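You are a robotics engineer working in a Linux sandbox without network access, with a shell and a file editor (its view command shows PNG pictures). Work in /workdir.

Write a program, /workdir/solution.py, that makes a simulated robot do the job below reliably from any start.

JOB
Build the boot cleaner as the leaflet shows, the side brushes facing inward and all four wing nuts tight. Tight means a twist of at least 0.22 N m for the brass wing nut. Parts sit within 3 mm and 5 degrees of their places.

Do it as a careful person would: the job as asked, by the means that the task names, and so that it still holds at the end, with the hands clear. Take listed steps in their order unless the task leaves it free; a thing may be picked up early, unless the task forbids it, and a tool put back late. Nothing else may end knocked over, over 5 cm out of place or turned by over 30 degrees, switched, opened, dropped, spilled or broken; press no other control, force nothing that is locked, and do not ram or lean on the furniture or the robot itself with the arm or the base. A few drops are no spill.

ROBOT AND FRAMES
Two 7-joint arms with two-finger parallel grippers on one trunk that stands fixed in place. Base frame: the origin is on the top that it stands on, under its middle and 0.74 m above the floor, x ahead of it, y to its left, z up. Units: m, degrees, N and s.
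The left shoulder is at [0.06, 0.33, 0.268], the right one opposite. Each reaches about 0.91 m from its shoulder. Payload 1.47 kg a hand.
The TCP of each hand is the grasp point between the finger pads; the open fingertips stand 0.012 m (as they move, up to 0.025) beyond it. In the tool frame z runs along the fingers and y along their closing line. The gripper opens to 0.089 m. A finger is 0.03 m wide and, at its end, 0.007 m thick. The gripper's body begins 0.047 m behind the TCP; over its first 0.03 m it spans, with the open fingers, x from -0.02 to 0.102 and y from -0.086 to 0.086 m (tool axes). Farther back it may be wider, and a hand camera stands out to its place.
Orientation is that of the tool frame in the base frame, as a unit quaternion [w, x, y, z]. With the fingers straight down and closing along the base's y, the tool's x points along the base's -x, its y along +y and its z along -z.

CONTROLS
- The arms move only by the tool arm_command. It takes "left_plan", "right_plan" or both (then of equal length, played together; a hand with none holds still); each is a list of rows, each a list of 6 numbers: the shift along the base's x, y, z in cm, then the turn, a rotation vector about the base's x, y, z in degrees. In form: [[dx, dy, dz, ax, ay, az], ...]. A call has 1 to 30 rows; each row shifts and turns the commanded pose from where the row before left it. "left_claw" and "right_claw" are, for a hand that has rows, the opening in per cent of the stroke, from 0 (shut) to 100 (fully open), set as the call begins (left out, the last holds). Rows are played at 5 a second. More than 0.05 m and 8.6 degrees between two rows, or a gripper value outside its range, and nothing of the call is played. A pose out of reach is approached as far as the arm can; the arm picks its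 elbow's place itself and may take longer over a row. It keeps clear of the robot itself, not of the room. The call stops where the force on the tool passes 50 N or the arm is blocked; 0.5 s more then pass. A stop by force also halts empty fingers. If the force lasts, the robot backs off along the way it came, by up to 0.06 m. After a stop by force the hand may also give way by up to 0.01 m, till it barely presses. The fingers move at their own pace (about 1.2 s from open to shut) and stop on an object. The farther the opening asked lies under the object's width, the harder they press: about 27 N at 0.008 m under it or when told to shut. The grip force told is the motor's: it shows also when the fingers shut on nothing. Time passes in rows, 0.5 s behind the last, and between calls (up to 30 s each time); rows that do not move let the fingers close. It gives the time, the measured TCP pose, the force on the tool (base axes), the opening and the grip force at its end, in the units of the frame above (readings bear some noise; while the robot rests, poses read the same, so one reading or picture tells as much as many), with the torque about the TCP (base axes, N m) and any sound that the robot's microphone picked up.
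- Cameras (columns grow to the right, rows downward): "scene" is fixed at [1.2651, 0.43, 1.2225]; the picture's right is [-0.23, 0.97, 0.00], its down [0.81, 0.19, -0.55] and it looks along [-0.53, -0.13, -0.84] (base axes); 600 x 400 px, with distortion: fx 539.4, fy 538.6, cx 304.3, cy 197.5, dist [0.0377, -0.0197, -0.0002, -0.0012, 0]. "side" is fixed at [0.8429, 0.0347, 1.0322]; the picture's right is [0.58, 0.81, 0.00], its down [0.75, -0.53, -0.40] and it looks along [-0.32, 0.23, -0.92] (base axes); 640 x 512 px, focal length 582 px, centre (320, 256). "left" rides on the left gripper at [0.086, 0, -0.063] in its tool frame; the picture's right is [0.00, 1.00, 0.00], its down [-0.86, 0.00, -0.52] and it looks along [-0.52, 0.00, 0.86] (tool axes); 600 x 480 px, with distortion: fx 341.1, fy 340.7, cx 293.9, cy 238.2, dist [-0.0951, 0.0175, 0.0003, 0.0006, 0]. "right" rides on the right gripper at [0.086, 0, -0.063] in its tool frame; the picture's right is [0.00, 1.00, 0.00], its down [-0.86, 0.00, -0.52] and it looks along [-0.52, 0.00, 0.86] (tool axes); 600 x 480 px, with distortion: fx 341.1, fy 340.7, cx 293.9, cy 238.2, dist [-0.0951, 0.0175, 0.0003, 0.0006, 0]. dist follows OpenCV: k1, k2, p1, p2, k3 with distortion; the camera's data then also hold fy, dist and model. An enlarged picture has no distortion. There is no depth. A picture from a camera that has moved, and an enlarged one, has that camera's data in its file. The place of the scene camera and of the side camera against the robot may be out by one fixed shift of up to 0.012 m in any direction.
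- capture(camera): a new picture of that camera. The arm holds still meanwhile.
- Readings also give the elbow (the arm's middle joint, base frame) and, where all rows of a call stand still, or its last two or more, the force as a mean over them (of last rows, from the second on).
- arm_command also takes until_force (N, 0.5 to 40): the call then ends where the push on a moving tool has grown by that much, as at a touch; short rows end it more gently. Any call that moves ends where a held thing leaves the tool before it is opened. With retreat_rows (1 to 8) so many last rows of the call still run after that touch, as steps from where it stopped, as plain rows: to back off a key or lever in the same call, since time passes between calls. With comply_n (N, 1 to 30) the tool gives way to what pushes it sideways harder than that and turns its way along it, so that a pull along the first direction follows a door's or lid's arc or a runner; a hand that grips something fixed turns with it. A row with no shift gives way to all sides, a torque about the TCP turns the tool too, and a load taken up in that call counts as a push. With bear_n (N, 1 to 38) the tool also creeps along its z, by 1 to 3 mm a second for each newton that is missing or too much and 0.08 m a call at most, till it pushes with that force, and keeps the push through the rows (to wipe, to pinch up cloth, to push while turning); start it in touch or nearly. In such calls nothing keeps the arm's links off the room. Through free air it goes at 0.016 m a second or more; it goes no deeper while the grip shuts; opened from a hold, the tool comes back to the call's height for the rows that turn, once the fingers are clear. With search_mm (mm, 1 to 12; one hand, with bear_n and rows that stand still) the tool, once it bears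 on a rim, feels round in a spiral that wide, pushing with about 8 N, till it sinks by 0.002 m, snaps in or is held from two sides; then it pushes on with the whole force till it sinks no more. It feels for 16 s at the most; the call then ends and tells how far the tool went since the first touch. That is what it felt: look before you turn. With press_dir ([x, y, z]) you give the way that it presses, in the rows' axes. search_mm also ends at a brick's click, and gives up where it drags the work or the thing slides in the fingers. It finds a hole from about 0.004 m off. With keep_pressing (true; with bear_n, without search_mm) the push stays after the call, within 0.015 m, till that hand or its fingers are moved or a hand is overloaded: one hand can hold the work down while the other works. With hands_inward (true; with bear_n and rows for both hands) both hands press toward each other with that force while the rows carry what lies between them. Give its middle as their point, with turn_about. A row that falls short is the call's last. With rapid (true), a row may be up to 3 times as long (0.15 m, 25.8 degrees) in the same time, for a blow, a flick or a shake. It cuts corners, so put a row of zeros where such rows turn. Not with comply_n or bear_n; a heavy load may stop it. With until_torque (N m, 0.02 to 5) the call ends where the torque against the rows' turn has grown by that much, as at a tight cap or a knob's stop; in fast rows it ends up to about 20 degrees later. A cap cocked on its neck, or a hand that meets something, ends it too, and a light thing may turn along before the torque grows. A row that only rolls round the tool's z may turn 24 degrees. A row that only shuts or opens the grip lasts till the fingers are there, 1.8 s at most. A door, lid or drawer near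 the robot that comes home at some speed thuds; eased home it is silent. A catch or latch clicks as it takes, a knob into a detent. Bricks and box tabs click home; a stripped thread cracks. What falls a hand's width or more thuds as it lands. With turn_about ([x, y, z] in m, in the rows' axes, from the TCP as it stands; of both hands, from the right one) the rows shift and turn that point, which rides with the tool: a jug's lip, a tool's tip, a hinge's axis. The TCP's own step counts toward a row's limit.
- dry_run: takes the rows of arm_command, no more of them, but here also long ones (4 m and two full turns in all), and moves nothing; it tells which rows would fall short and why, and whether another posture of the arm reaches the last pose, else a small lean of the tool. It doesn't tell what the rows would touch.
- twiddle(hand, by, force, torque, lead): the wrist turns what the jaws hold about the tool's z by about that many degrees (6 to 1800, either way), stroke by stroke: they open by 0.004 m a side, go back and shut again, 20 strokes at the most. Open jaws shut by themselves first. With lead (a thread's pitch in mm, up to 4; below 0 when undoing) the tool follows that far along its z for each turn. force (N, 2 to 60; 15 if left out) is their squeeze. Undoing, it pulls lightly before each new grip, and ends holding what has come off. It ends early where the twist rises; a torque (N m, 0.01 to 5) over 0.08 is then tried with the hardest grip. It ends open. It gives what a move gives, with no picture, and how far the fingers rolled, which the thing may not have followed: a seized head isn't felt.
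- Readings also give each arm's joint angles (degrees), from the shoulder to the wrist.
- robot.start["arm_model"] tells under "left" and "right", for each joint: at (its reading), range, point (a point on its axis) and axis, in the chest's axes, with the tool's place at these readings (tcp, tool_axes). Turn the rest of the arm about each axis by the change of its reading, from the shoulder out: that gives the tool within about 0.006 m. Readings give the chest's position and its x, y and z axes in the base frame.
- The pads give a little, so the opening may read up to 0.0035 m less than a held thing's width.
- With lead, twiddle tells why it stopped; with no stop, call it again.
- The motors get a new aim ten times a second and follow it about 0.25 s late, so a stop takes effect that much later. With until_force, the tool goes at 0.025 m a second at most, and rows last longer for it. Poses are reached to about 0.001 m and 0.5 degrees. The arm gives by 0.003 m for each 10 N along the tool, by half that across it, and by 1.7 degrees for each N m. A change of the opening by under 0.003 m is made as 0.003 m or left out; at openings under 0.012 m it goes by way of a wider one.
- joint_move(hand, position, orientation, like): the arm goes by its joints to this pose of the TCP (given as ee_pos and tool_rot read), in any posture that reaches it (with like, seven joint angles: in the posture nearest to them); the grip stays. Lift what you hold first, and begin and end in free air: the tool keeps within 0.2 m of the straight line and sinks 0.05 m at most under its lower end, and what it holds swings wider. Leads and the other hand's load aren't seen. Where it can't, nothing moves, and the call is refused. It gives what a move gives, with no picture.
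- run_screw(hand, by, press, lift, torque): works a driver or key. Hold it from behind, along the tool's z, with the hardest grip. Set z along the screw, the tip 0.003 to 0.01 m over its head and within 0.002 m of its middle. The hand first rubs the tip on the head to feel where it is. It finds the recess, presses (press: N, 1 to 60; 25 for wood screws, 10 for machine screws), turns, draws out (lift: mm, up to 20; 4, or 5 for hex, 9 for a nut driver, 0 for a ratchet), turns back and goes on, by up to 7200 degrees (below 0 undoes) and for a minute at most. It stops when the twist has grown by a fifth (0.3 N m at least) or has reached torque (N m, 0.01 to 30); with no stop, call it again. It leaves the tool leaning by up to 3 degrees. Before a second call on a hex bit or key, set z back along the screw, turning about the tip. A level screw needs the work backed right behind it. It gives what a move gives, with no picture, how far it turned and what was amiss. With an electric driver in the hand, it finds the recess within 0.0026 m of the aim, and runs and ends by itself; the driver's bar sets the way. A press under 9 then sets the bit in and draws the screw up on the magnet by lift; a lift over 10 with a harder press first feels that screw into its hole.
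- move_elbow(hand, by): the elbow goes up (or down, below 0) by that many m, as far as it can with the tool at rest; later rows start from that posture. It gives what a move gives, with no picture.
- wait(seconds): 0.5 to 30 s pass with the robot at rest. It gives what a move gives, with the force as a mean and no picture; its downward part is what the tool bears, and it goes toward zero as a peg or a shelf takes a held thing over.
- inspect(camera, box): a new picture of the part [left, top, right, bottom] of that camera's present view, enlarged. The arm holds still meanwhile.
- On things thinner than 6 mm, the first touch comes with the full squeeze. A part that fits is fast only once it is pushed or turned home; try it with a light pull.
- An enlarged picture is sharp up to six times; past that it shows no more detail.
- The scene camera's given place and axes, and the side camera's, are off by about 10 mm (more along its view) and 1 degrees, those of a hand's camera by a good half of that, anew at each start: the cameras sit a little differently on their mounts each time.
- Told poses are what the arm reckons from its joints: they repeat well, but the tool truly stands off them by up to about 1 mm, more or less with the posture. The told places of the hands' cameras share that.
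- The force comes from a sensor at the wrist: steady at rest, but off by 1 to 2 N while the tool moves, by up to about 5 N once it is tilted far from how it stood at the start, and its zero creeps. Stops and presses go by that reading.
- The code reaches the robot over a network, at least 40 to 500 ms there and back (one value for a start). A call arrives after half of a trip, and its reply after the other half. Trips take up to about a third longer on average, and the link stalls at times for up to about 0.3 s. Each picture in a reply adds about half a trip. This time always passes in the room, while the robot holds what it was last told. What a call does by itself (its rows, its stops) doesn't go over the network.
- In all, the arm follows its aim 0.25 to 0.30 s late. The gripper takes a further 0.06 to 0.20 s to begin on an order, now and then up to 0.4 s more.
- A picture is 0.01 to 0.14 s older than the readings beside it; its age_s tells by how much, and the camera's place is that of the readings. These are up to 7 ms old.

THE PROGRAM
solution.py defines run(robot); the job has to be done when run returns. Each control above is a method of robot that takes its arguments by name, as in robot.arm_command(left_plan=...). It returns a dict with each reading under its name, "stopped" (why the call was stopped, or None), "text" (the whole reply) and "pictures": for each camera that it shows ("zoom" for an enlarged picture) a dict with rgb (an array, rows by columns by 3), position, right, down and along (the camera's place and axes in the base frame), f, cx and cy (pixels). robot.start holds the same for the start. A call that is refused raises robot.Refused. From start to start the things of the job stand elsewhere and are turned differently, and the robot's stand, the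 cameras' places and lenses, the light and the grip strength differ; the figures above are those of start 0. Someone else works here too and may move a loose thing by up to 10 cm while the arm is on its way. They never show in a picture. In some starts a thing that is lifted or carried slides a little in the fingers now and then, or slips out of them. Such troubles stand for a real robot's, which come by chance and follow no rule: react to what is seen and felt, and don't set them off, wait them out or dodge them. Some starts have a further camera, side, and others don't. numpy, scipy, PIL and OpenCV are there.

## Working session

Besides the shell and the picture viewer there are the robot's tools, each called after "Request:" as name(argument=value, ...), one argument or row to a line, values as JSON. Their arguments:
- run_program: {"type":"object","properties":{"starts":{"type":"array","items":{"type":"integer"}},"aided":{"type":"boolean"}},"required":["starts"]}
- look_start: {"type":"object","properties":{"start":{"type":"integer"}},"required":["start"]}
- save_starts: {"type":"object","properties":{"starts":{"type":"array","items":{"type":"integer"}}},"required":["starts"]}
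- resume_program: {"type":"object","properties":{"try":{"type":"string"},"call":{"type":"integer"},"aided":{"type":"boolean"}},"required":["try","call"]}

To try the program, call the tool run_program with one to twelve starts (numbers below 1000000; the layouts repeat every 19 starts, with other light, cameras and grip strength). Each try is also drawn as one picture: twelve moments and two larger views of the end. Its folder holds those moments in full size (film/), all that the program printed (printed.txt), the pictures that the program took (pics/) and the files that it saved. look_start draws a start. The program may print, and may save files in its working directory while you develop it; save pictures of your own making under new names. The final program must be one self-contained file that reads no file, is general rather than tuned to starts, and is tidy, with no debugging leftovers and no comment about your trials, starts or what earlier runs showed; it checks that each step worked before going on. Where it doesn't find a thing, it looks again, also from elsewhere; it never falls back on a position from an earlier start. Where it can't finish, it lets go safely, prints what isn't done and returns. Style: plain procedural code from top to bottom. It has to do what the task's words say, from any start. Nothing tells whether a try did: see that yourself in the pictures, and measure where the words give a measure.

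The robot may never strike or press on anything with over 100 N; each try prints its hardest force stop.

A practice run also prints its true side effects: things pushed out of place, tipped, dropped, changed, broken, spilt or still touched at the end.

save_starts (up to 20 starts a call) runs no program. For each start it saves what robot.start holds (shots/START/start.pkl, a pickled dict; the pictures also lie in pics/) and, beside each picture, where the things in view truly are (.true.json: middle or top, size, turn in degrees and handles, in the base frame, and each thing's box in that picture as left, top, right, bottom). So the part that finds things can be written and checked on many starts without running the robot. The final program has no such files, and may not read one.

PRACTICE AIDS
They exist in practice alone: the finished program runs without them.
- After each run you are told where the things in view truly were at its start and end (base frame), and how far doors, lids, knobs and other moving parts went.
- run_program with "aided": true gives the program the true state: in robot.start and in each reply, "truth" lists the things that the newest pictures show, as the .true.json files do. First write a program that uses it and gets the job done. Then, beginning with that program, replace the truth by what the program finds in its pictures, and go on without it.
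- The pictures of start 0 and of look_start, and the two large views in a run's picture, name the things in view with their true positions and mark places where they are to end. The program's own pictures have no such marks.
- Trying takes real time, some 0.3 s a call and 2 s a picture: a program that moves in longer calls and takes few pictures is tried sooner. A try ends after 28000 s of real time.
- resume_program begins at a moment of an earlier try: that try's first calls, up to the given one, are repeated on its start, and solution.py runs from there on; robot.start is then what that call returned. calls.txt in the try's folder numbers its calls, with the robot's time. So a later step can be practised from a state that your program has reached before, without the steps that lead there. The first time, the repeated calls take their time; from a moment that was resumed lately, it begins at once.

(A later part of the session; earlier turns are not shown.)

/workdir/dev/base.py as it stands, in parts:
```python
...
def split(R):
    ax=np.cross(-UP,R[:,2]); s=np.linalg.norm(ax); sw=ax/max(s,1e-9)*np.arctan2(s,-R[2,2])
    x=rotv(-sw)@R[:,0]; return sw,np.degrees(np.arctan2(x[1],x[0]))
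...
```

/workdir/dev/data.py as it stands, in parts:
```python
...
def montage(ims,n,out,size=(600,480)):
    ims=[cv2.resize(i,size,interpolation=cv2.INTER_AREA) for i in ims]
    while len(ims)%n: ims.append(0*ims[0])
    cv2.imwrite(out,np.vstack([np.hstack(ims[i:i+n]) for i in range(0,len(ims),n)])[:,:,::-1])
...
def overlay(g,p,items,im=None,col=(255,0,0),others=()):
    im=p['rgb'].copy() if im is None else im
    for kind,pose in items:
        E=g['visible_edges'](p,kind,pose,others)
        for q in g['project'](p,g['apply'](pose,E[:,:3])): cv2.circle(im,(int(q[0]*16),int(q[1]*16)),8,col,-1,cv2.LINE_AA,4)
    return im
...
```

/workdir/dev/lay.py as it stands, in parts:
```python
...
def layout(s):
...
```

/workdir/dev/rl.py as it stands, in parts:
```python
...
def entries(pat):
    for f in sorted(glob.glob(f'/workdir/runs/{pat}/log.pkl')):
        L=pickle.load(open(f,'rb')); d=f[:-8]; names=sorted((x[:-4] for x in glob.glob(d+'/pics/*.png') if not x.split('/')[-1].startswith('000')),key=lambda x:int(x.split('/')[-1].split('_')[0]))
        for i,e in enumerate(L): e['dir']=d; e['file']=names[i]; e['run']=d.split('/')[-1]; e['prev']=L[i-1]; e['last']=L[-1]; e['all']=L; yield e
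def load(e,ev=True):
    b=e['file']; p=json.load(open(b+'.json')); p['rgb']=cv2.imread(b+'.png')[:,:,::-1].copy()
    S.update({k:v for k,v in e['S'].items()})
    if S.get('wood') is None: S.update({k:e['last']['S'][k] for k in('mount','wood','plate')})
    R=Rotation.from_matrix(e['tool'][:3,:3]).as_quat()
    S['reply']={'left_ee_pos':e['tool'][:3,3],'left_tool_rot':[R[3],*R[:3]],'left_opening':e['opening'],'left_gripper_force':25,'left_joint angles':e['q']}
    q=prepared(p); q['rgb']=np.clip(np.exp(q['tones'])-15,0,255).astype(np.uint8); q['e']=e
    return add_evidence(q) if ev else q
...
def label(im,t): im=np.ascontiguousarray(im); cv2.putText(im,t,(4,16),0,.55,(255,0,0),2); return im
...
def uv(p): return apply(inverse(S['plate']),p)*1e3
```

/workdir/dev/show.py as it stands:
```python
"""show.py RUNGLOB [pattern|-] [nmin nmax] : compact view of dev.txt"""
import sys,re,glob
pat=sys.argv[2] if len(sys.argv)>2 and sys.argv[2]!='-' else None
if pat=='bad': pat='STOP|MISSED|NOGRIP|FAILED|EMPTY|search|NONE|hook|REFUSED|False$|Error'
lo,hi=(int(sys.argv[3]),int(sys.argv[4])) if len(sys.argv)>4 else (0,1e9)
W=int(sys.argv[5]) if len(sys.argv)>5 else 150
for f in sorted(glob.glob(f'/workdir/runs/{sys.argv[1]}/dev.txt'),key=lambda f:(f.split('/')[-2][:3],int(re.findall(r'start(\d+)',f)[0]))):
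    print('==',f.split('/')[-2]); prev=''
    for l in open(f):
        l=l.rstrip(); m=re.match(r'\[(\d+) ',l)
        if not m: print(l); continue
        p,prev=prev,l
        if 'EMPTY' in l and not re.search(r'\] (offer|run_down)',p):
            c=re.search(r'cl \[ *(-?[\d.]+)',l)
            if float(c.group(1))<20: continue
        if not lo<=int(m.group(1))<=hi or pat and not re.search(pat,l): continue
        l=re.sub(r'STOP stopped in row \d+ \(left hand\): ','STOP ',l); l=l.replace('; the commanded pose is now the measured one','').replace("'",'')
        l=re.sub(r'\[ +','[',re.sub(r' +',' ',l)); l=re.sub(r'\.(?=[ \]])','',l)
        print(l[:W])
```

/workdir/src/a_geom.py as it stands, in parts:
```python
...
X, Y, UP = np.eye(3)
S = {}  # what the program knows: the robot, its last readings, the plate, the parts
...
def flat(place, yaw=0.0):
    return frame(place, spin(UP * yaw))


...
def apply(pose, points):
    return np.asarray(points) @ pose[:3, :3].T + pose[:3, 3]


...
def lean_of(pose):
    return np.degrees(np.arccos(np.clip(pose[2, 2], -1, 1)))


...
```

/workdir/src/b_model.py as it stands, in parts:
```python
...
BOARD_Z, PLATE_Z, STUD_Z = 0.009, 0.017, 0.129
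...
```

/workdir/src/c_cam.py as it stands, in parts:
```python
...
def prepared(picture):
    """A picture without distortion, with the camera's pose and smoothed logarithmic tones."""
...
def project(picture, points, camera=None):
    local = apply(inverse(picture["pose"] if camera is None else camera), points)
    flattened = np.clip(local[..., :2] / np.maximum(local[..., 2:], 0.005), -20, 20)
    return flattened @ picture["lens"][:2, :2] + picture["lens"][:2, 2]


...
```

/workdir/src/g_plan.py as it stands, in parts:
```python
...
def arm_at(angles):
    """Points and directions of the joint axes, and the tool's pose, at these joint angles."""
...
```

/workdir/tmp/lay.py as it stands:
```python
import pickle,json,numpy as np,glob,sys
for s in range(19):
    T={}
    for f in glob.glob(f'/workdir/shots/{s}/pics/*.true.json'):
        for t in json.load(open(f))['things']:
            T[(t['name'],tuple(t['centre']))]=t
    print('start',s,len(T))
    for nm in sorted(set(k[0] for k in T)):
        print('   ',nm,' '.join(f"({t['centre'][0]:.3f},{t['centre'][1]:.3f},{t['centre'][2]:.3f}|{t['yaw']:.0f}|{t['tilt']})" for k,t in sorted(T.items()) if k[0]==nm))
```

```bash
cd /workdir && python dev/show.py '017_start[1235679]' bad 0 5000 140| grep -v tighten | grep -v "check_seat EMPTY.*err \[-\?[0-2]\(\.[0-9]\)\? " | awk '/==/{n=0} {n++; if(n<16) print}';  python dev/show.py '017_start1?' bad 0 5000 140| grep -v tighten | awk '/==/{n=0} {n++; if(n<14) print}'
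```

```text
== 017_start1
[38 61] STOP the held thing left the tool [glide, travel, offer] [-84.1 6 171.4] F [-0.1, 0.0, 0.1] M 0.02
[38 61] offer FAILED
[41 63] check_seat EMPTY sole brush (-25, 0, 0, 90) err [123.6 128.2 13.3] yaw -11.0 lean 0/94 cl [-98.5 11.7] d 0.06
[41 63] search sole brush near [-84 6 171] -> sole brush [-206 -2 8] lean 90 missing False
[56 85] take MISSED sole brush [-205 -3 8] lean 90 -> pitch -15 roll 0 yaw -11 w 42.0 proper False at [-23.4 -21 41.6] F 0.1
[121 177] offer FAILED
[177 257] offer FAILED
[327 482] search sleeve near [0 -0 0] -> sleeve [-103 -281 -5] lean 90 missing False cpu7
[331 491] approach NOGRIP sleeve [-103 -281 -5] lean 90 -> None
[334 497] approach NOGRIP sleeve [-100 -90 55] lean 127 -> None
[342 506] located side brush NONE sc [126.3 126.3] cl [-4.5 62.4 -8.6 70.5]
[342 506] approach NOGRIP side brush [-324 17 13] lean 0 -> None
[377 552] located side brush NONE sc [148.2 147.6] cl [8.1 68.5 2.9 74.2]
[377 552] approach NOGRIP side brush [-324 7 13] lean 0 -> None
== 017_start2
[36 60] STOP the held thing left the tool [glide, travel, offer] [-190.7 17 121.5] F [0.0, 0.2, 0.1] M 0.0
[36 60] offer FAILED
[39 62] check_seat EMPTY sole brush (-25, 0, 0, 90) err [125.6 107.1 8.7] yaw 0.2 lean 0/0 cl [-97.8 9.9] d 0.04
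[39 62] search sole brush near [-191 17 121] -> sole brush [-189 14 12] lean 0 missing False
[129 197] STOP the held thing left the tool [glide, travel, offer] [-74.6 -0.2 172.1] F [0.5, 0.0, 0.6] M 0.0
[129 197] offer FAILED
[132 200] search sole brush near [-75 -0 172] -> None missing False
[293 441] search sleeve near [0 0 0] -> None missing False
[299 449] located side brush NONE sc [111.7 118 ] cl [-2.4 52.9 -6.1 63 ]
[299 449] approach NOGRIP side brush [-325 16 11] lean 0 -> None
[331 500] located side brush NONE sc [117.7 123.9] cl [-2.4 54.8 -5.8 67 ]
[331 500] approach NOGRIP side brush [-325 17 11] lean 0 -> None
[337 507] located side brush NONE sc [112.4 120.5] cl [-2.6 52.7 -7 64.5]
[337 507] approach NOGRIP side brush [-326 16 11] lean 0 -> None
== 017_start3
[113 167] offer FAILED
[127 191] located sole brush NONE sc [62.1 45.5] cl [76.5 46.4 -33.5 -5.8]
[127 191] approach NOGRIP sole brush [200 19 13] lean 0 -> None
[131 196] search sole brush near [200 19 13] -> sole brush [184 -34 13] lean 0 missing False
[272 411] search sleeve near [0 0 0] -> None missing False
[278 420] located side brush NONE sc [64 62.6] cl [-22.4 42.7 -9 36.9]
[278 420] approach NOGRIP side brush [305 42 18] lean 90 -> None
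[287 431] located side brush NONE sc [98.5 97.8] cl [-4.6 43.7 -7.7 61 ]
[287 431] approach NOGRIP side brush [-324 16 12] lean 0 -> None
[322 481] located side brush NONE sc [94.9 94.3] cl [-5.6 43.7 -5.8 56.9]
[322 481] approach NOGRIP side brush [-325 14 12] lean 0 -> None
[329 488] located side brush NONE sc [96.8 94.1] cl [-4.9 46.9 -7.2 56 ]
[329 488] approach NOGRIP side brush [-325 15 12] lean 0 -> None
[336 494] located side brush NONE sc [89.6 92.4] cl [-5.2 43.4 -5.6 51.5]
== 017_start5
[35 58] STOP the held thing left the tool [glide, take, fill_seats] [-190.5 15.5 67.7] F [0.0, 0.1, 0.0] M 0.0
[37 60] take MISSED sole brush [-189 16 13] lean 0 -> pitch 0 roll -0 yaw -27 w 30.0 proper True at [0.2 0 29.5] F 0.1
[180 290] STOP the held thing left the tool [glide, take, fill_seats] [72.2 -136 77 ] F [0.3, -0.1, 0.1] M 0.0
[182 292] take MISSED sleeve [73 -136 17] lean 0 -> pitch -0 roll 0 yaw 3 w 22.0 proper True at [0.5 -0 37.2] F 0.1
[283 454] search sleeve near [-0 0 0] -> None missing False
[317 507] located side brush NONE sc [105.5 92.1] cl [-1.2 50.1 -6.1 59 ]
[317 507] approach NOGRIP side brush [-325 15 12] lean 0 -> None
[324 516] located side brush NONE sc [107.4 96.4] cl [-1.6 51.5 -6.5 60 ]
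[324 516] approach NOGRIP side brush [-325 15 12] lean 0 -> None
[331 524] located side brush NONE sc [105.6 93.1] cl [-1.7 51 -6.2 58.5]
[331 524] approach NOGRIP side brush [-325 15 12] lean 0 -> None
[338 532] located side brush NONE sc [98.6 98.2] cl [-2.8 48.8 -6.7 54.5]
[338 532] approach NOGRIP side brush [-325 15 12] lean 0 -> None
[345 540] located side brush NONE sc [108 108.3] cl [-1.9 51.3 -6.5 60.9]
== 017_start6
[281 432] search sleeve near [0 0 0] -> None missing False
[316 482] located side brush NONE sc [89.7 92.4] cl [-3.6 43.1 -3.8 50.3]
[316 482] approach NOGRIP side brush [-324 17 12] lean 0 -> None
[323 490] located side brush NONE sc [92.4 89.9] cl [-2.7 39.4 -6.7 57.7]
[323 490] approach NOGRIP side brush [-325 15 12] lean 0 -> None
[425 629] offer FAILED
[495 796] offer FAILED
[565 959] offer FAILED
[637 1128] offer FAILED
== 017_start7
[110 194] offer FAILED
[258 459] search sleeve near [0 0 0] -> None missing False
[265 470] located side brush NONE sc [86.8 65.7] cl [-3.1 38.1 -6.1 53.3]
[265 470] approach NOGRIP side brush [-323 17 14] lean 0 -> None
[298 526] located side brush NONE sc [78.1 67.3] cl [-4.3 36 -6.9 47.7]
[298 526] approach NOGRIP side brush [-324 15 14] lean 0 -> None
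[360 626] search top rail near [-118 0 165] -> None missing False cpu5
[373 654] offer FAILED
[427 745] offer FAILED
[502 927] offer FAILED
[669 1309] offer FAILED
== 017_start9
[227 349] STOP the held thing left the tool [glide, travel, offer] [-324.1 -137.7 142.5] F [-0.5, -0.6, -0.6] M 0.0
[227 349] offer FAILED
[231 352] check_seat EMPTY sleeve (-118, 50, 0, 0) err [-71 70.4 0.4] yaw 19.0 lean 0/0 cl [-57.7 -6.7] d -0.77
[231 352] search sleeve near [-324 -138 142] -> sleeve [-363 -144 3] lean 90 missing False
[239 368] located sleeve NONE sc [73.8 57.6] cl [87 84.7 -99 -4.9]
[239 368] approach NOGRIP sleeve [-363 -144 3] lean 90 -> None cpu4
[242 373] search sleeve near [-363 -144 3] -> sleeve [-306 -110 3] lean 90 missing False
[283 441] search sleeve near [0 0 0] -> None missing False
[289 449] located side brush NONE sc [100.3 102.6] cl [-1.9 48 -5.8 56.1]
[289 449] approach NOGRIP side brush [-316 -4 12] lean 0 -> None
[357 539] located side brush NONE sc [104.2 105 ] cl [-2.3 49.8 -4.9 58 ]
[357 539] approach NOGRIP side brush [-317 -5 12] lean 0 -> None
[364 546] located side brush NONE sc [107.8 113.9] cl [-2.3 49.8 -4.7 61.5]
[364 546] approach NOGRIP side brush [-317 -5 12] lean 0 -> None
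== 017_start10
[83 143] offer FAILED
[249 426] check_seat EMPTY sleeve (118, 50, 0, 0) err [0.5 -1.2 -0.2] yaw -18.0 lean 0/0 cl [31.3 27.4] d -0.02
[249 426] check_seat EMPTY sleeve (-118, 50, 0, 0) err [-0.3 -0.2 -0.2] yaw 80.0 lean 0/0 cl [20.6 30 ] d 0.22
[252 430] search sleeve near [0 0 0] -> None missing False
[284 484] located side brush NONE sc [113.7 114.4] cl [-4 48.8 -7 70.4]
[284 484] approach NOGRIP side brush [-324 12 12] lean 0 -> None
[292 493] located side brush NONE sc [105 101.5] cl [-4.4 45.6 -7 65.2]
[292 493] approach NOGRIP side brush [-325 14 12] lean 0 -> None
[333 560] take MISSED top rail [392 16 4] lean 0 -> pitch 29 roll -14 yaw -72 w 23.3 proper False at [-6 2.2 30.9] F 0.0
[368 619] STOP the arm was blocked (upper arm on something outside); the commanded pose is now [glide, lower, take] [384.6 33.7 47.3] F [-0.
[369 620] take MISSED top rail [392 15 4] lean 0 -> pitch 15 roll -14 yaw -70 w 23.3 proper False at [8.5 2.2 31.7] F 0.2
[381 643] offer FAILED
== 017_start11
[129 206] check_seat EMPTY sole brush (25, 0, 0, 90) err [-0.6 -0.3 -0.1] yaw -0.1 lean 0/0 cl [77.4 60 ] d -0.06
[132 210] search sole brush near [0 -0 0] -> None missing False
[241 405] check_seat EMPTY sleeve (-118, 50, 0, 0) err [-0.2 0.2 -0.1] yaw 69.9 lean 0/0 cl [25.9 28.4] d 0.27
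[241 405] check_seat EMPTY sleeve (118, 50, 0, 0) err [-0 -0.2 -0.1] yaw 69.9 lean 0/0 cl [24.6 32.8] d -0.01
[244 410] search sleeve near [0 -0 0] -> None missing False
[252 421] located side brush NONE sc [92.8 92.9] cl [-5.1 41.8 -5.7 56.3]
[252 421] approach NOGRIP side brush [-324 17 12] lean 0 -> None
[287 480] located side brush NONE sc [86 84.8] cl [-4.5 38.9 -7.2 53 ]
[287 480] approach NOGRIP side brush [-325 15 12] lean 0 -> None
[382 632] offer FAILED
[451 808] offer FAILED
[521 982] offer FAILED
```

```bash
cd /workdir && python dev/show.py 017_start5 - 283 360 170 | head -20; cat > tmp/u1.py <<'EOF'
import sys; sys.path.insert(0,'/workdir/dev')
from rl import *
for e in entries('017_start5'):
    if 283<e['n']<335: print(e['n'],e['stack'][1:3],' '.join(f"{p['kind'][:2]}{uv(p['pose'][:3,3]).round()}/{lean_of(p['pose']):.0f}" for S['plate'] in [e['S']['plate']] for p in e['S']['loose'] if p['kind'] in('side brush','top rail')))
EOF
python tmp/u1.py
```

```text
== 017_start5
[283 454] check_seat full sleeve (118, -50, 0, 0) err [-0.7 -0.5 0.1] yaw 12.0 lean 0/0 cl [0 60.6] d 0.71
[283 454] search sleeve near [-0 0 0] -> None missing False
[283 454] carry_out sleeve True cpu26
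[290 465] located side brush [323.9 15.6 12.1] err [-0.5 0.5 0.3] yaw -0.1 lean 0/0 sc [204.8 208.1] cl [68 74.7 60.4 65.9]
[295 475] take ok side brush [324 16 12] lean 0 -> pitch 15 roll 0 yaw -66 w 52.1 proper True at [-5.1 -14 34.4] F 23.6
[300 483] still_held True [-5.1 -14 34.4] err [-0.3 0.9 0.6] yaw -0.1 lean 0/0 o 0.0521 sc [183.5 183.5]
[304 491] touch [sink, offer, fit] [104.8 3.9 84.6] F [-0.4, 0.2, 0.8] M 0.02
[305 492] touch [sink, offer, fit] [104.8 3.9 84.6] F [-0.2, -0.1, 0.9] M -0.02
[305 492] sink 4 left 3.0 at [104.8 3.9 84.6]
[305 492] offer (118, 0, 50, 90) drop 0
[309 496] check_seat full side brush (118, 0, 50, 90) err [-1 -0 0.1] yaw 0.0 lean 0/0 cl [77.1 40.3] d 0.22
[317 507] located side brush NONE sc [105.5 92.1] cl [-1.2 50.1 -6.1 59 ]
[317 507] approach NOGRIP side brush [-325 15 12] lean 0 -> None
[324 516] located side brush NONE sc [107.4 96.4] cl [-1.6 51.5 -6.5 60 ]
[324 516] approach NOGRIP side brush [-325 15 12] lean 0 -> None
[331 524] located side brush NONE sc [105.6 93.1] cl [-1.7 51 -6.2 58.5]
[331 524] approach NOGRIP side brush [-325 15 12] lean 0 -> None
[338 532] located side brush NONE sc [98.6 98.2] cl [-2.8 48.8 -6.7 54.5]
[338 532] approach NOGRIP side brush [-325 15 12] lean 0 -> None
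286 ['look', 'approach'] si[338.  16.  -8.]/0 to[393.  16.  -1.]/0 si[-339.   15.   -8.]/0 si[-339.   15.   -8.]/0 si[-339.   16.   -8.]/0 to[-393.   16.   -1.]/0 si[-339.   15.   -8.]/0 si[-339.   15.   -8.]/0 si[-339.   15.   -8.]/0 si[-339.   15.   -8.]/0 si[-340.   16.   -8.]/0
290 ['look', 'approach'] si[-339.   15.   -8.]/0 si[-339.   15.   -8.]/0 si[-339.   16.   -8.]/0 to[-393.   16.   -1.]/0 si[-339.   15.   -8.]/0 si[-339.   15.   -8.]/0 si[-339.   15.   -8.]/0 si[-339.   15.   -8.]/0 si[-340.   16.   -8.]/0 si[337.  15.  -8.]/0 to[392.  15.  -1.]/0
300 ['still_held', 'offer'] si[-339.   15.   -8.]/0 si[-339.   15.   -8.]/0 si[-339.   16.   -8.]/0 to[-393.   16.   -1.]/0 si[-339.   15.   -8.]/0 si[-339.   15.   -8.]/0 si[-339.   15.   -8.]/0 si[-339.   15.   -8.]/0 si[-340.   16.   -8.]/0 to[392.  15.  -1.]/0
309 ['look', 'fit'] si[-339.   15.   -8.]/0 si[-339.   15.   -8.]/0 si[-339.   16.   -8.]/0 to[-393.   16.   -1.]/0 si[-339.   15.   -8.]/0 si[-339.   15.   -8.]/0 si[-339.   15.   -8.]/0 si[-339.   15.   -8.]/0 si[-340.   16.   -8.]/0 to[392.  15.  -1.]/0
313 ['look', 'approach'] si[-339.   15.   -8.]/0 si[-339.   15.   -8.]/0 si[-339.   16.   -8.]/0 to[-393.   16.   -1.]/0 si[-339.   15.   -8.]/0 si[-339.   15.   -8.]/0 si[-339.   15.   -8.]/0 si[-339.   15.   -8.]/0 si[-340.   16.   -8.]/0 to[392.  15.  -1.]/0
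317 ['look', 'approach'] si[-339.   15.   -8.]/0 si[-339.   15.   -8.]/0 si[-339.   16.   -8.]/0 to[-393.   16.   -1.]/0 si[-339.   15.   -8.]/0 si[-339.   15.   -8.]/0 si[-339.   15.   -8.]/0 si[-339.   15.   -8.]/0 si[-340.   16.   -8.]/0 to[392.  15.  -1.]/0
320 ['look', 'approach'] si[-339.   15.   -8.]/0 si[-339.   15.   -8.]/0 si[-339.   16.   -8.]/0 to[-393.   16.   -1.]/0 si[-339.   15.   -8.]/0 si[-339.   15.   -8.]/0 si[-339.   15.   -8.]/0 si[-340.   16.   -8.]/0 to[392.  15.  -1.]/0
324 ['look', 'approach'] si[-339.   15.   -8.]/0 si[-339.   15.   -8.]/0 si[-339.   16.   -8.]/0 si[-339.   15.   -8.]/0 si[-339.   15.   -8.]/0 si[-339.   15.   -8.]/0 si[-340.   16.   -8.]/0 to[392.  15.  -1.]/0 to[-392.   16.   -1.]/0
327 ['look', 'approach'] si[-339.   15.   -8.]/0 si[-339.   16.   -8.]/0 si[-339.   15.   -8.]/0 si[-339.   15.   -8.]/0 si[-339.   15.   -8.]/0 si[-340.   16.   -8.]/0 to[392.  15.  -1.]/0 to[-392.   16.   -1.]/0
331 ['look', 'approach'] si[-339.   15.   -8.]/0 si[-339.   16.   -8.]/0 si[-339.   15.   -8.]/0 si[-339.   15.   -8.]/0 si[-339.   15.   -8.]/0 si[-340.   16.   -8.]/0 to[392.  15.  -1.]/0 to[-392.   16.   -1.]/0
334 ['look', 'approach'] si[-339.   15.   -8.]/0 si[-339.   16.   -8.]/0 si[-339.   15.   -8.]/0 si[-339.   15.   -8.]/0 si[-340.   16.   -8.]/0 to[392.  15.  -1.]/0 to[-392.   16.   -1.]/0
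```

```bash
cd /workdir && cat > tmp/u2.py <<'EOF'
# overlay known loose parts (as stored at the NEXT capture) on pictures: out.png run:n ...
import sys; sys.path.insert(0,'/workdir/dev')
from rl import *
ims=[]
for a in sys.argv[2:]:
    r,n=a.split(':'); E=list(entries(r)); i=min(range(len(E)),key=lambda i:abs(E[i]['n']-int(n))); e=E[i]; p=load(e); nx=E[min(i+1,len(E)-1)]['S']['loose']
    ims.append(label(overlay(g,p,[(q['kind'],q['pose']) for q in nx]),f"{r[4:]}:{e['n']} {e['stack'][1]}"))
montage(ims,3 if len(ims)>4 else 2,sys.argv[1],(600,480))
EOF
python tmp/u2.py tmp/a.png 017_start0:263 017_start0:270 017_start0:278 017_start0:282 017_start4:280 017_start4:296
```

```text
(no output)
```

View /workdir/tmp/a.png

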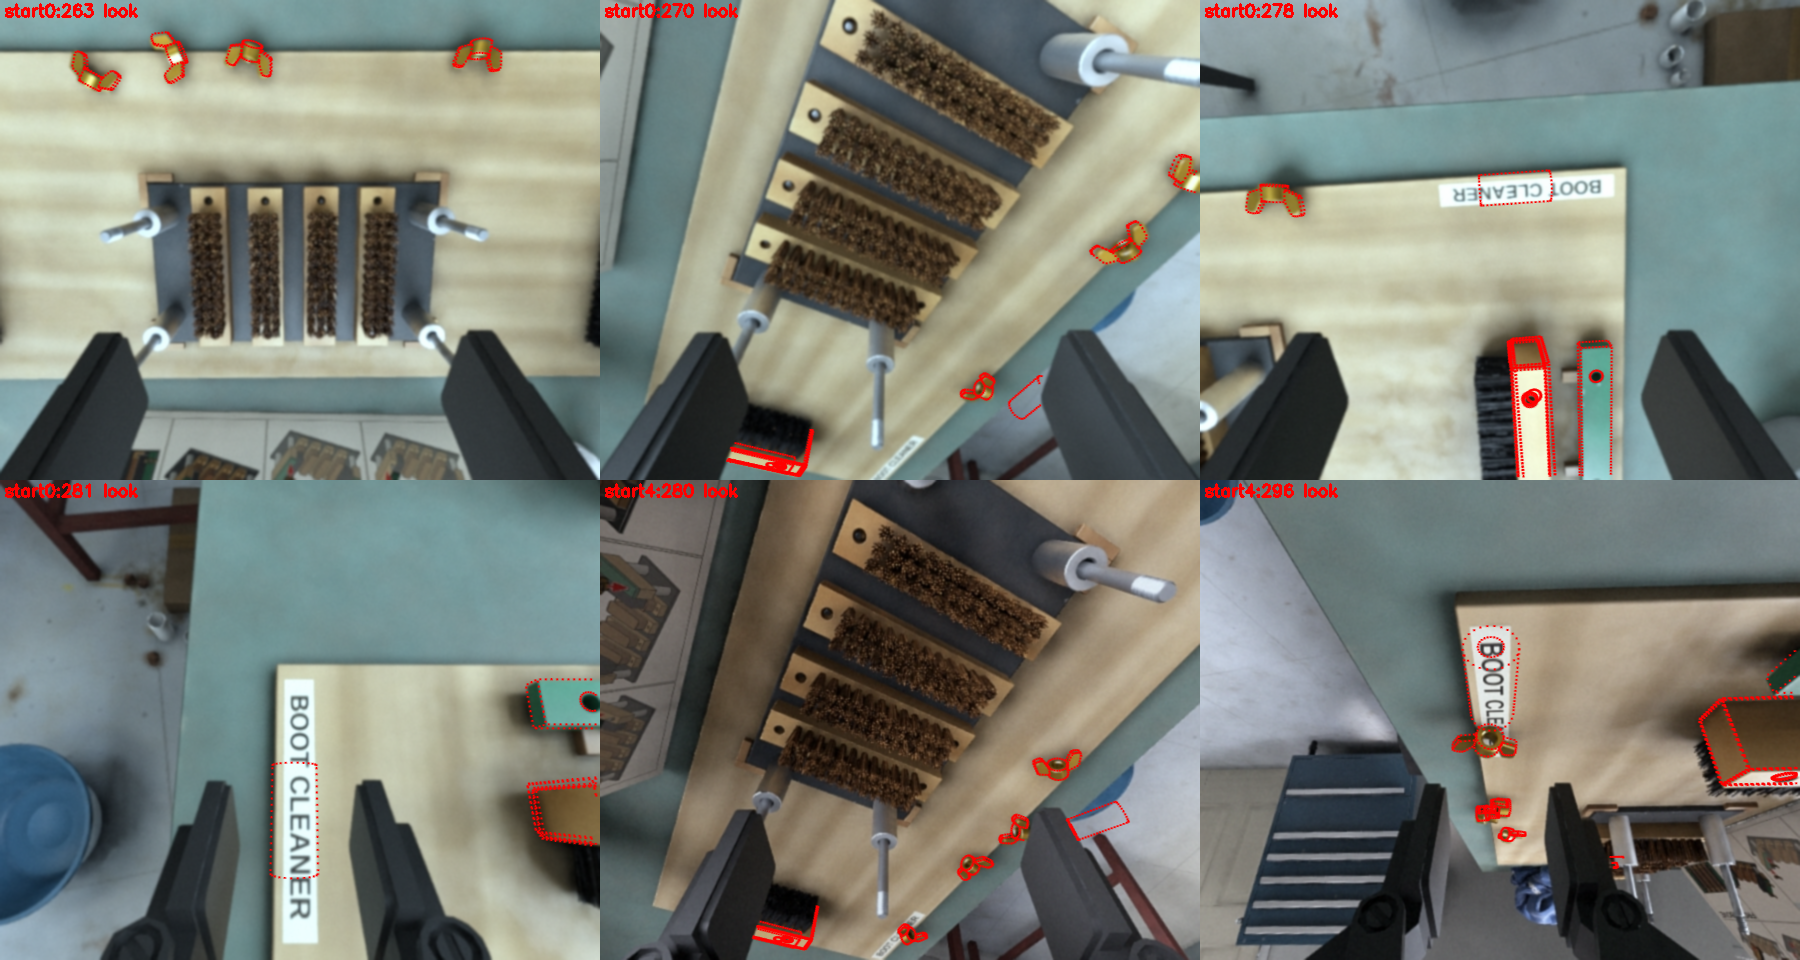

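```bash
cd /workdir && python dev/show.py 017_start3 - 100 126 150; python dev/show.py 017_start4 - 74 100 150; python dev/show.py 017_start1 - 41 190 150 | grep -v "touch\|sink"; python dev/show.py 017_start10 - 320 400 190| grep -v "touch"
```

```text
== 017_start3
[100 144] check_seat full sole brush (75, 0, 0, 90) err [-0.9 0.5 0.2] yaw 0.1 lean 0/0 cl [68.5 58.8] d 0.07
[108 156] located sole brush [-268.8 70.7 12.8] err [-1.8 -1 0 ] yaw -2.2 lean 0/0 sc [158 127.3] cl [86.3 56.6 55.2 30.8]
[113 167] take ok sole brush [-269 71 13] lean 0 -> pitch -15 roll -0 yaw -18 w 30.0 proper True at [46.2 0 21.6] F 22.1
[113 167] offer FAILED
[117 177] touch [sink, put_down, fit] [200.5 58.2 24.5] F [-0.7, -0.1, 0.3] M 0.0
[118 178] touch [sink, put_down, fit] [200.3 58.2 24.6] F [-0.7, -0.3, 0.1] M -0.02
[118 178] sink 3 left 7.9 at [200.3 58.2 24.6]
[120 181] put_down sole brush [200 19 13] lean 0 tilt 15
== 017_start4
[77 128] located sole brush [251.2 15.8 13 ] err [-0.8 1.1 0 ] yaw 0.2 lean 0/0 sc [177.7 175.4] cl [74.7 45.1 60.2 65.2]
[82 138] take ok sole brush [251 16 13] lean 0 -> pitch 0 roll 0 yaw -65 w 30.0 proper True at [-0.9 -0 27.9] F 22.7
[82 138] offer FAILED
[86 146] touch [sink, put_down, fit] [240 19.3 20 ] F [0.3, 0.1, 0.4] M -0.01
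[87 147] touch [sink, put_down, fit] [240.1 19.3 19.9] F [-0.1, 0.1, 0.5] M 0.03
[87 147] sink 3 left 8.0 at [240.1 19.3 19.9]
[89 151] put_down sole brush [240 20 13] lean 0 tilt 0
[95 160] located sole brush [240.3 19.9 13.1] err [-1.4 0.4 0.1] yaw 0.2 lean 0/0 sc [182.6 180.9] cl [80.2 46.1 61.8 65.5]
[100 170] take ok sole brush [240 20 13] lean 0 -> pitch -0 roll -0 yaw -65 w 30.0 proper True at [-0.1 0 30 ] F 23.4
== 017_start1
[41 63] check_seat EMPTY sole brush (-25, 0, 0, 90) err [123.6 128.2 13.3] yaw -11.0 lean 0/94 cl [-98.5 11.7] d 0.06
[41 63] search sole brush near [-84 6 171] -> sole brush [-206 -2 8] lean 90 missing False
[48 74] located sole brush [-205.1 -2.6 7.9] err [-1.9 -1 0.2] yaw 0.3 lean 90/94 sc [185.6 189.4] cl [42.1 79.8 48.1 60.7]
[53 80] located sole brush [-205.1 -2.7 8.1] err [-1.8 -1 0.4] yaw 0.3 lean 90/94 sc [185.2 199.3] cl [42.6 79.8 47.8 62.1 45.4 68 ]
[56 85] take MISSED sole brush [-205 -3 8] lean 90 -> pitch -15 roll 0 yaw -11 w 42.0 proper False at [-23.4 -21 41.6] F 0.1
[63 95] located sole brush [190.7 14.3 13.5] err [-0 -0.1 -0.2] yaw 0.1 lean 0/0 sc [160.3 166.1] cl [58.9 41.8 47.7 65.3]
[68 105] take ok sole brush [191 14 14] lean 0 -> pitch -0 roll 0 yaw -60 w 30.0 proper True at [-0.3 -0 29.4] F 27.5
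[72 111] still_held True [-0.3 -0 29.4] err [0.3 -0.1 0.1] yaw 0.2 lean 0/0 o 0.03 sc [200.9 202.8]
[76 116] offer (25, 0, 0, 90) drop 0
[80 120] check_seat full sole brush (25, 0, 0, 90) err [-1 -0.4 -0.7] yaw 0.0 lean 0/0 cl [61.6 63.3] d 0.19
[86 127] located sole brush [252.2 14.7 13.6] err [-0.8 -0.3 -0.1] yaw -0.1 lean 0/0 sc [162.5 167.2] cl [55.7 44.9 42.1 68.7]
[91 137] take ok sole brush [252 15 14] lean 0 -> pitch -0 roll -0 yaw -63 w 30.0 proper True at [-0 0 28.4] F 24.3
[95 143] still_held True [0.4 0 34.4] err [-0.4 -0.6 0.3] yaw -0.0 lean 0/0 o 0.03 sc [152.3 197.6]
[99 148] still_held True [0.4 0 34.4] err [-0.2 -0.4 0.6] yaw -0.0 lean 0/1 o 0.03 sc [199.6 197.8]
[104 154] offer (-25, 0, 0, 90) drop 0
[108 157] check_seat full sole brush (-25, 0, 0, 90) err [-0.4 -0.8 -0.7] yaw 0.0 lean 0/0 cl [64.2 61.4] d 0.16
[116 167] located sole brush [-252.1 16.1 13.6] err [-1.3 -0 -0.1] yaw -0.7 lean 0/0 sc [148.1 148.2] cl [71.6 67.7 16 36.6]
[121 177] take ok sole brush [-252 16 14] lean 0 -> pitch -30 roll -0 yaw -14 w 30.0 proper True at [-29.4 0 66.5] F 24.9
[121 177] offer FAILED
[129 191] put_down sole brush [-40 -140 14] lean 0 tilt 30
[137 203] located sole brush [-41.2 -138.9 13.7] err [-1.5 -0.4 -0 ] yaw -0.1 lean 0/0 sc [181.3 176.3] cl [71.5 52.8 63.4 61 ]
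[142 212] take ok sole brush [-41 -139 14] lean 0 -> pitch 0 roll -0 yaw 73 w 30.0 proper True at [0.5 0 29.2] F 23.4
[147 221] still_held True [0.5 0 29.2] err [-0.9 -0.2 -0.2] yaw -0.0 lean 0/0 o 0.03 sc [209.6 209.6]
[152 226] offer (-75, 0, 0, 90) drop 1
[156 230] check_seat full sole brush (-75, 0, 0, 90) err [-1.7 -0.2 -0.7] yaw 0.0 lean 0/0 cl [63.3 58.9] d 0.20
[164 239] located sole brush [-204.5 -2.9 8.1] err [-1.2 0.2 0.4] yaw 3.7 lean 94/94 sc [171 186.5] cl [21.6 78.6 42.1 76.1]
[168 243] located sole brush [-205.5 -3.2 8.4] err [-1.7 -0.8 0.7] yaw -0.0 lean 90/94 sc [176.2 187.4] cl [19.3 78.7 39 66.4 33.4 73.4]
[177 257] take ok sole brush [-206 -3 8] lean 90 -> pitch 0 roll -23 yaw -10 w 45.5 proper False at [-44.6 -21 23.6] F 25.2
[177 257] offer FAILED
[185 271] put_down sole brush [-200 -80 18] lean 34 tilt 56
== 017_start10
[321 535] check_seat full side brush (-118, 0, 50, -90) err [-0 -0.6 -0.2] yaw 0.0 lean 0/0 cl [65.8 51.7] d 0.65
[321 535] carry_out side brush True cpu5
[329 551] located top rail [391.9 15.9 3.7] err [-0.7 0.4 -0.5] yaw 0.0 lean 0/0 sc [260.3 262.1] cl [97.8 79.1 93.3 85.7]
[333 560] take MISSED top rail [392 16 4] lean 0 -> pitch 29 roll -14 yaw -72 w 23.3 proper False at [-6 2.2 30.9] F 0.0
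[342 573] located top rail [-392.3 15.7 3.8] err [-0.9 -0.5 -0.4] yaw -0.1 lean 0/0 sc [246.1 247.9] cl [98.8 76.6 82.7 78.8]
[347 582] take ok top rail [-392 16 4] lean 0 -> pitch 0 roll -0 yaw 8 w 23.9 proper True at [-0.4 0 25.7] F 19.4
[351 589] still_held True [-0.4 0 25.7] err [-0.3 0.5 -0.3] yaw -0.1 lean 0/0 o 0.0239 sc [159.1 159.1]
[355 596] sink 4 left 3.1 at [-118.1 -0.8 115.8]
[355 596] offer (-118, 0, 90, 90) drop 0
[359 600] check_seat full top rail (-118, 0, 90, 90) err [0.1 0.5 -0.7] yaw 0.0 lean 0/0 cl [49 37.5] d 0.27
[365 612] located top rail [392 15.3 3.8] err [-0.3 0.1 -0.4] yaw -0.1 lean 0/0 sc [255.2 253.7] cl [98 79.6 82.1 85.5]
[368 619] STOP the arm was blocked (upper arm on something outside); the commanded pose is now [glide, lower, take] [384.6 33.7 47.3] F [-0.4, -0.4, -0.1] M 0.02
[369 620] take MISSED top rail [392 15 4] lean 0 -> pitch 15 roll -14 yaw -70 w 23.3 proper False at [8.5 2.2 31.7] F 0.2
[375 631] located top rail [391.9 15.6 3.7] err [-0.5 0.2 -0.5] yaw -0.1 lean 0/0 sc [253.2 256.4] cl [97.7 80.5 77.9 84.9]
[381 643] take ok top rail [392 16 4] lean 0 -> pitch 14 roll -18 yaw -70 w 24.8 proper False at [-3.7 0 31.4] F 21.9
[381 643] offer FAILED
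[386 653] sink 3 left 11.2 at [200.8 24.9 26.7]
[388 658] put_down top rail [201 20 -0] lean 0 tilt 15
[396 669] located top rail [199.4 19.5 -3.3] err [-0.4 -0.2 -0.5] yaw 0.4 lean 0/0 sc [251.3 254.4] cl [98.4 86.3 56.7 87.5]
[400 678] take ok top rail [199 20 -3] lean 0 -> pitch 0 roll 0 yaw -62 w 23.9 proper True at [-0.3 0 27.2] F 19.7
```

```bash
cd /workdir && python dev/show.py '017_*' 'take.*top rail \[3|take.*side brush \[3|STOP the (arm|force)|STOP.*50' 0 5000 200 | grep -v == ; python dev/show.py 017_start1 - 53 57 200;  python dev/show.py 017_start10 - 329 334 200; grep -h "force stop\|hardest" runs/017_start*/printed.txt | head
```

```text
[354 525] take ok side brush [324 14 13] lean 0 -> pitch 15 roll 0 yaw -66 w 52.2 proper True at [-5.2 -14 33.8] F 24.5
[447 644] take ok top rail [392 14 3] lean 0 -> pitch 29 roll -14 yaw -72 w 24.8 proper False at [-6.8 0 33.1] F 25.3
[726 1130] STOP the force on the tool passed its limit at 50 N (the readings are from after the [sink, put_down, fit] [-205.5 -119.3 21.6] F [0.3, -0.3, -1.0] M 0.07
[727 1130] STOP the force on the tool passed its limit at 50 N (the readings are from after the [sink, put_down, fit] [-205.5 -119.8 22.3] F [0.2, -1.6, -0.9] M 0.14
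[429 624] take ok top rail [392 15 4] lean 0 -> pitch 15 roll -14 yaw -70 w 24.5 proper False at [8.6 0 31 ] F 25.4
[757 1232] STOP the force on the tool passed its limit at 50 N (the readings are from after the [sink, put_down, fit] [218.3 44.5 19.6] F [0.0, -0.5, 3.8] M 0.06
[299 452] take ok side brush [321 72 12] lean 0 -> pitch 0 roll 0 yaw -59 w 51.9 proper True at [0.4 -14 29.9] F 24.4
[404 589] take ok top rail [392 15 4] lean 0 -> pitch 29 roll -14 yaw -72 w 25.4 proper False at [-6.4 0 31.2] F 27.5
[295 475] take ok side brush [324 16 12] lean 0 -> pitch 15 roll 0 yaw -66 w 52.1 proper True at [-5.1 -14 34.4] F 23.6
[400 618] take ok top rail [392 15 4] lean 0 -> pitch 29 roll -14 yaw -72 w 25.8 proper False at [-5.9 0 30.4] F 28.1
[292 450] take ok side brush [324 15 12] lean 0 -> pitch 0 roll 0 yaw -66 w 52.0 proper True at [-0 -14 29.9] F 24.0
[366 550] take ok top rail [392 15 4] lean 0 -> pitch 0 roll 0 yaw -68 w 24.0 proper True at [-0.5 -0 26.6] F 27.3
[277 494] take ok side brush [324 15 14] lean 0 -> pitch 15 roll -0 yaw -65 w 52.0 proper True at [-5.2 -14 33.3] F 24.1
[373 654] take ok top rail [392 14 3] lean 0 -> pitch 29 roll -14 yaw -72 w 24.8 proper False at [-6.9 0 33 ] F 27.1
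[302 472] take ok side brush [324 16 12] lean 0 -> pitch 15 roll 0 yaw -66 w 52.0 proper True at [-5.1 -14 33.4] F 24.1
[404 606] take ok top rail [392 15 4] lean 0 -> pitch 29 roll -14 yaw -72 w 25.3 proper False at [-3 0 28.3] F 28.6
[411 617] STOP the force on the tool passed its limit at 50 N (the readings are from after the [grip, put_down, fit] [215.4 32 25.1] F [-3.3, -1.2, 3.8] M 0.11
[263 451] take ok side brush [324 15 12] lean 0 -> pitch 15 roll -0 yaw -66 w 52.0 proper True at [-5.2 -14 33.5] F 19.9
[333 560] take MISSED top rail [392 16 4] lean 0 -> pitch 29 roll -14 yaw -72 w 23.3 proper False at [-6 2.2 30.9] F 0.0
[369 620] take MISSED top rail [392 15 4] lean 0 -> pitch 15 roll -14 yaw -70 w 23.3 proper False at [8.5 2.2 31.7] F 0.2
[381 643] take ok top rail [392 16 4] lean 0 -> pitch 14 roll -18 yaw -70 w 24.8 proper False at [-3.7 0 31.4] F 21.9
[264 445] take ok side brush [324 15 12] lean 0 -> pitch 0 roll 0 yaw -67 w 51.9 proper True at [-0.4 -14 29.8] F 24.2
[327 544] take ok top rail [392 15 4] lean 0 -> pitch 15 roll 0 yaw -70 w 23.9 proper True at [0 -0 26.8] F 22.4
[617 1206] STOP the force on the tool passed its limit at 50 N (the readings are from after the [sink, put_down, fit] [-152.7 -148 18.1] F [1.8, 0.0, 1.5] M -0.01
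== 017_start1
[53 80] located sole brush [-205.1 -2.7 8.1] err [-1.8 -1 0.4] yaw 0.3 lean 90/94 sc [185.2 199.3] cl [42.6 79.8 47.8 62.1 45.4 68 ]
[55 84] touch [glide, lower, take] [-198.1 -36.3 47.8] F [-0.2, 0.3, 1.6] M -0.02
[56 85] take MISSED sole brush [-205 -3 8] lean 90 -> pitch -15 roll 0 yaw -11 w 42.0 proper False at [-23.4 -21 41.6] F 0.1
== 017_start10
[329 551] located top rail [391.9 15.9 3.7] err [-0.7 0.4 -0.5] yaw 0.0 lean 0/0 sc [260.3 262.1] cl [97.8 79.1 93.3 85.7]
[333 560] take MISSED top rail [392 16 4] lean 0 -> pitch 29 roll -14 yaw -72 w 23.3 proper False at [-6 2.2 30.9] F 0.0
```

View /workdir/runs/017_start10/film.png

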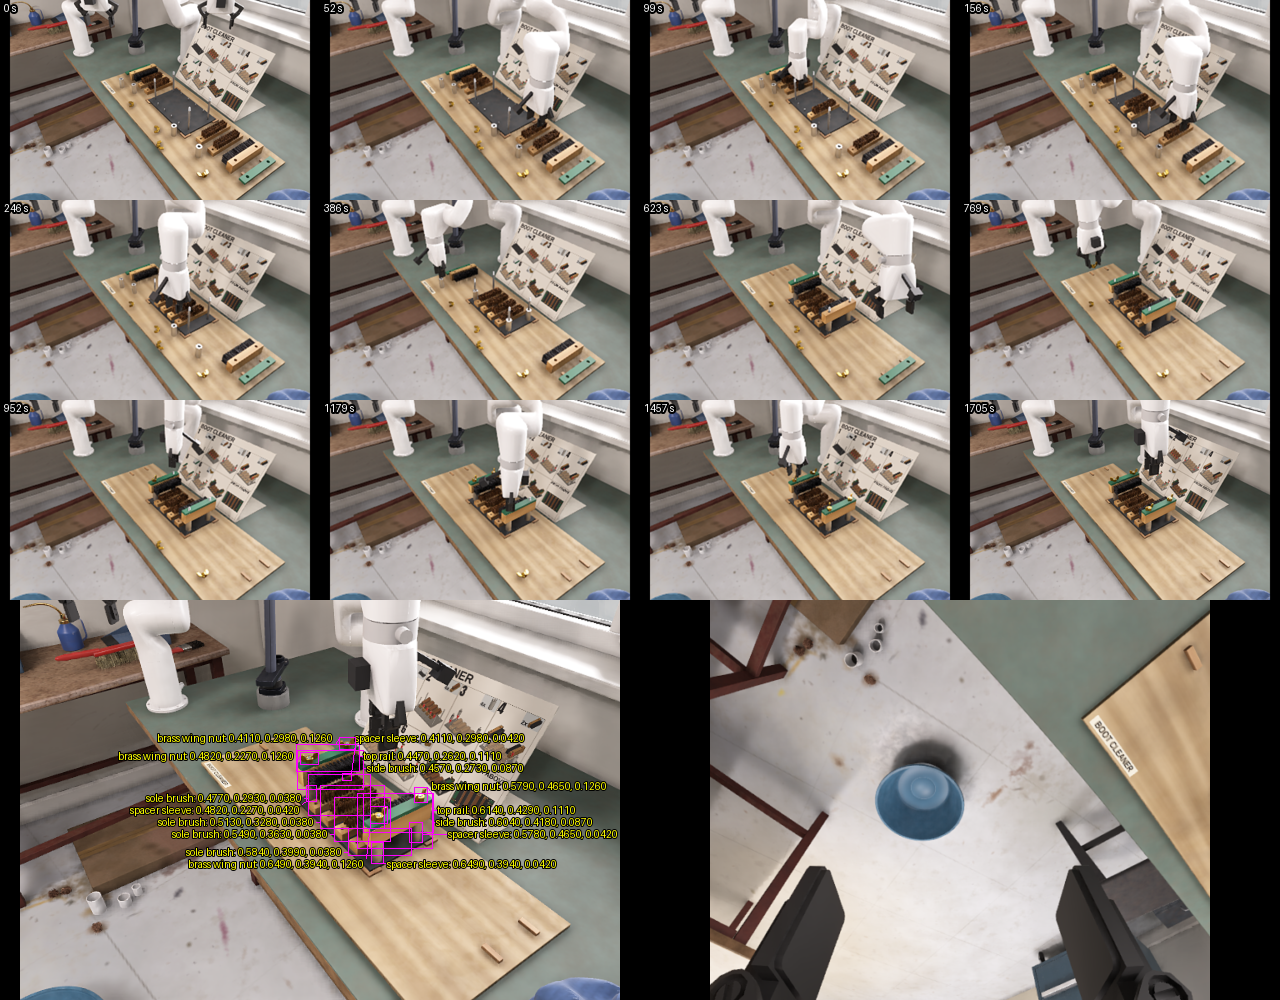

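```bash
cd /workdir && cat > tmp/u3.py <<'EOF'
import sys; sys.path.insert(0,'/workdir/dev')
from rl import *
for r,ns in (('017_start10',(329,365,375)),('017_start2',(425,)),('017_start3',(400,)),('017_start6',(362,))):
  E=list(entries(r))
  for n in ns:
    e=min(E,key=lambda e:abs(e['n']-n)); S['plate']=e['S']['plate']
    P,A,T=arm_at(np.array(e['q'])); print(r,e['n'],e['q'],'tool',uv(e['tool'][:3,3]).round(), 'pts',uv(P[[1,3,5]]).round().tolist())
print(S['arm']['point'],S['arm']['range'])
EOF
python tmp/u3.py
```

```text
017_start10 329 [-34.2, 63.4, 12.4, 50.6, 19.7, 47.6, -90.3] tool [387.  25.  83.] pts [[-344.0, 321.0, 251.0], [-66.0, 257.0, 336.0], [261.0, 147.0, 272.0]]
017_start10 365 [-27.7, 66.5, 5.3, 40.8, 5.7, 55.3, -76.0] tool [388.  32.  83.] pts [[-344.0, 321.0, 251.0], [-69.0, 231.0, 320.0], [260.0, 112.0, 293.0]]
017_start10 375 [-27.9, 62.3, 7.2, 50.1, 3.6, 47.1, -75.2] tool [385.  20.  82.] pts [[-344.0, 321.0, 251.0], [-75.0, 232.0, 341.0], [247.0, 104.0, 284.0]]
017_start2 423 [-25.3, 66.9, -1.7, 40.0, 13.7, 56.2, -78.5] tool [387.  31.  81.] pts [[-344.0, 322.0, 250.0], [-71.0, 225.0, 317.0], [260.0, 110.0, 291.0]]
017_start3 398 [-36.3, 63.7, 16.6, 51.2, 15.1, 46.8, -88.7] tool [387.  25.  82.] pts [[-344.0, 321.0, 251.0], [-64.0, 263.0, 335.0], [261.0, 150.0, 270.0]]
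017_start6 361 [-18.1, 53.3, -9.1, 60.5, 8.1, 67.0, -72.0] tool [392.  15.  73.] pts [[-244.0, 271.0, 250.0], [-3.0, 158.0, 384.0], [321.0, 39.0, 319.0]]
[[ 0.1  0.3  0. ]
 [ 0.1  0.3  0. ]
 [-0.1  0.2  0.2]
 [-0.   0.2  0.3]
 [ 0.3  0.4  0.3]
 [ 0.3  0.4  0.3]
 [ 0.3  0.4  0.2]] [[-175.  175.]
 [-116.  118.]
 [-175.  175.]
 [  -3.  181.]
 [-175.  175.]
 [ -95.  178.]
 [-175.  175.]]
```

```bash
cd /workdir && ls shots/10/pics shots/1/pics shots/6/pics; cat > tmp/u4.py <<'EOF'
import sys; sys.path.insert(0,'/workdir/dev')
from rl import *
from lay import layout
ims=[]
def pic(s,cam):
    b=f'/workdir/shots/{s}/pics/000_{cam}'; p=json.load(open(b+'.json')); p['rgb']=cv2.imread(b+'.png')[:,:,::-1].copy()
    S['mount']=np.zeros(6); S['reply']=pickle.load(open(f'/workdir/shots/{s}/start.pkl','rb')); q=prepared(p); q['rgb']=np.clip(np.exp(q['tones'])-15,0,255).astype(np.uint8); return q
C=np.array(eval(sys.argv[1]))/1e3
for s,cam in eval(sys.argv[2]):
    T,c,a,u,v=layout(s); S['plate']=flat([*c,PLATE_Z],a); q=pic(s,cam); im=cv2.resize(q['rgb'],None,fx=1.5,fy=1.5)
    px=project(q,apply(S['plate'],C-UP*PLATE_Z))*1.5
    cv2.polylines(im,[px.astype(np.int32)],True,(255,0,0),1); ims.append(label(im,f'{s}{cam}'))
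montage(ims,2,'/workdir/tmp/a.png',(900,660))
EOF
python tmp/u4.py "[(-200,140,0),(200,140,0),(200,260,260),(-200,260,260)]" "[(10,'scene'),(0,'side'),(0,'left'),(6,'scene')]"
```

```text
shots/1/pics:
000_left.json
000_left.png
000_left.true.json
000_right.json
000_right.png
000_right.true.json
000_scene.json
000_scene.png
000_scene.true.json
000_side.json
000_side.png
000_side.true.json

shots/10/pics:
000_left.json
000_left.png
000_left.true.json
000_right.json
000_right.png
000_right.true.json
000_scene.json
000_scene.png
000_scene.true.json
000_side.json
000_side.png
000_side.true.json

shots/6/pics:
000_left.json
000_left.png
000_left.true.json
000_right.json
000_right.png
000_right.true.json
000_scene.json
000_scene.png
000_scene.true.json
000_side.json
000_side.png
000_side.true.json
```

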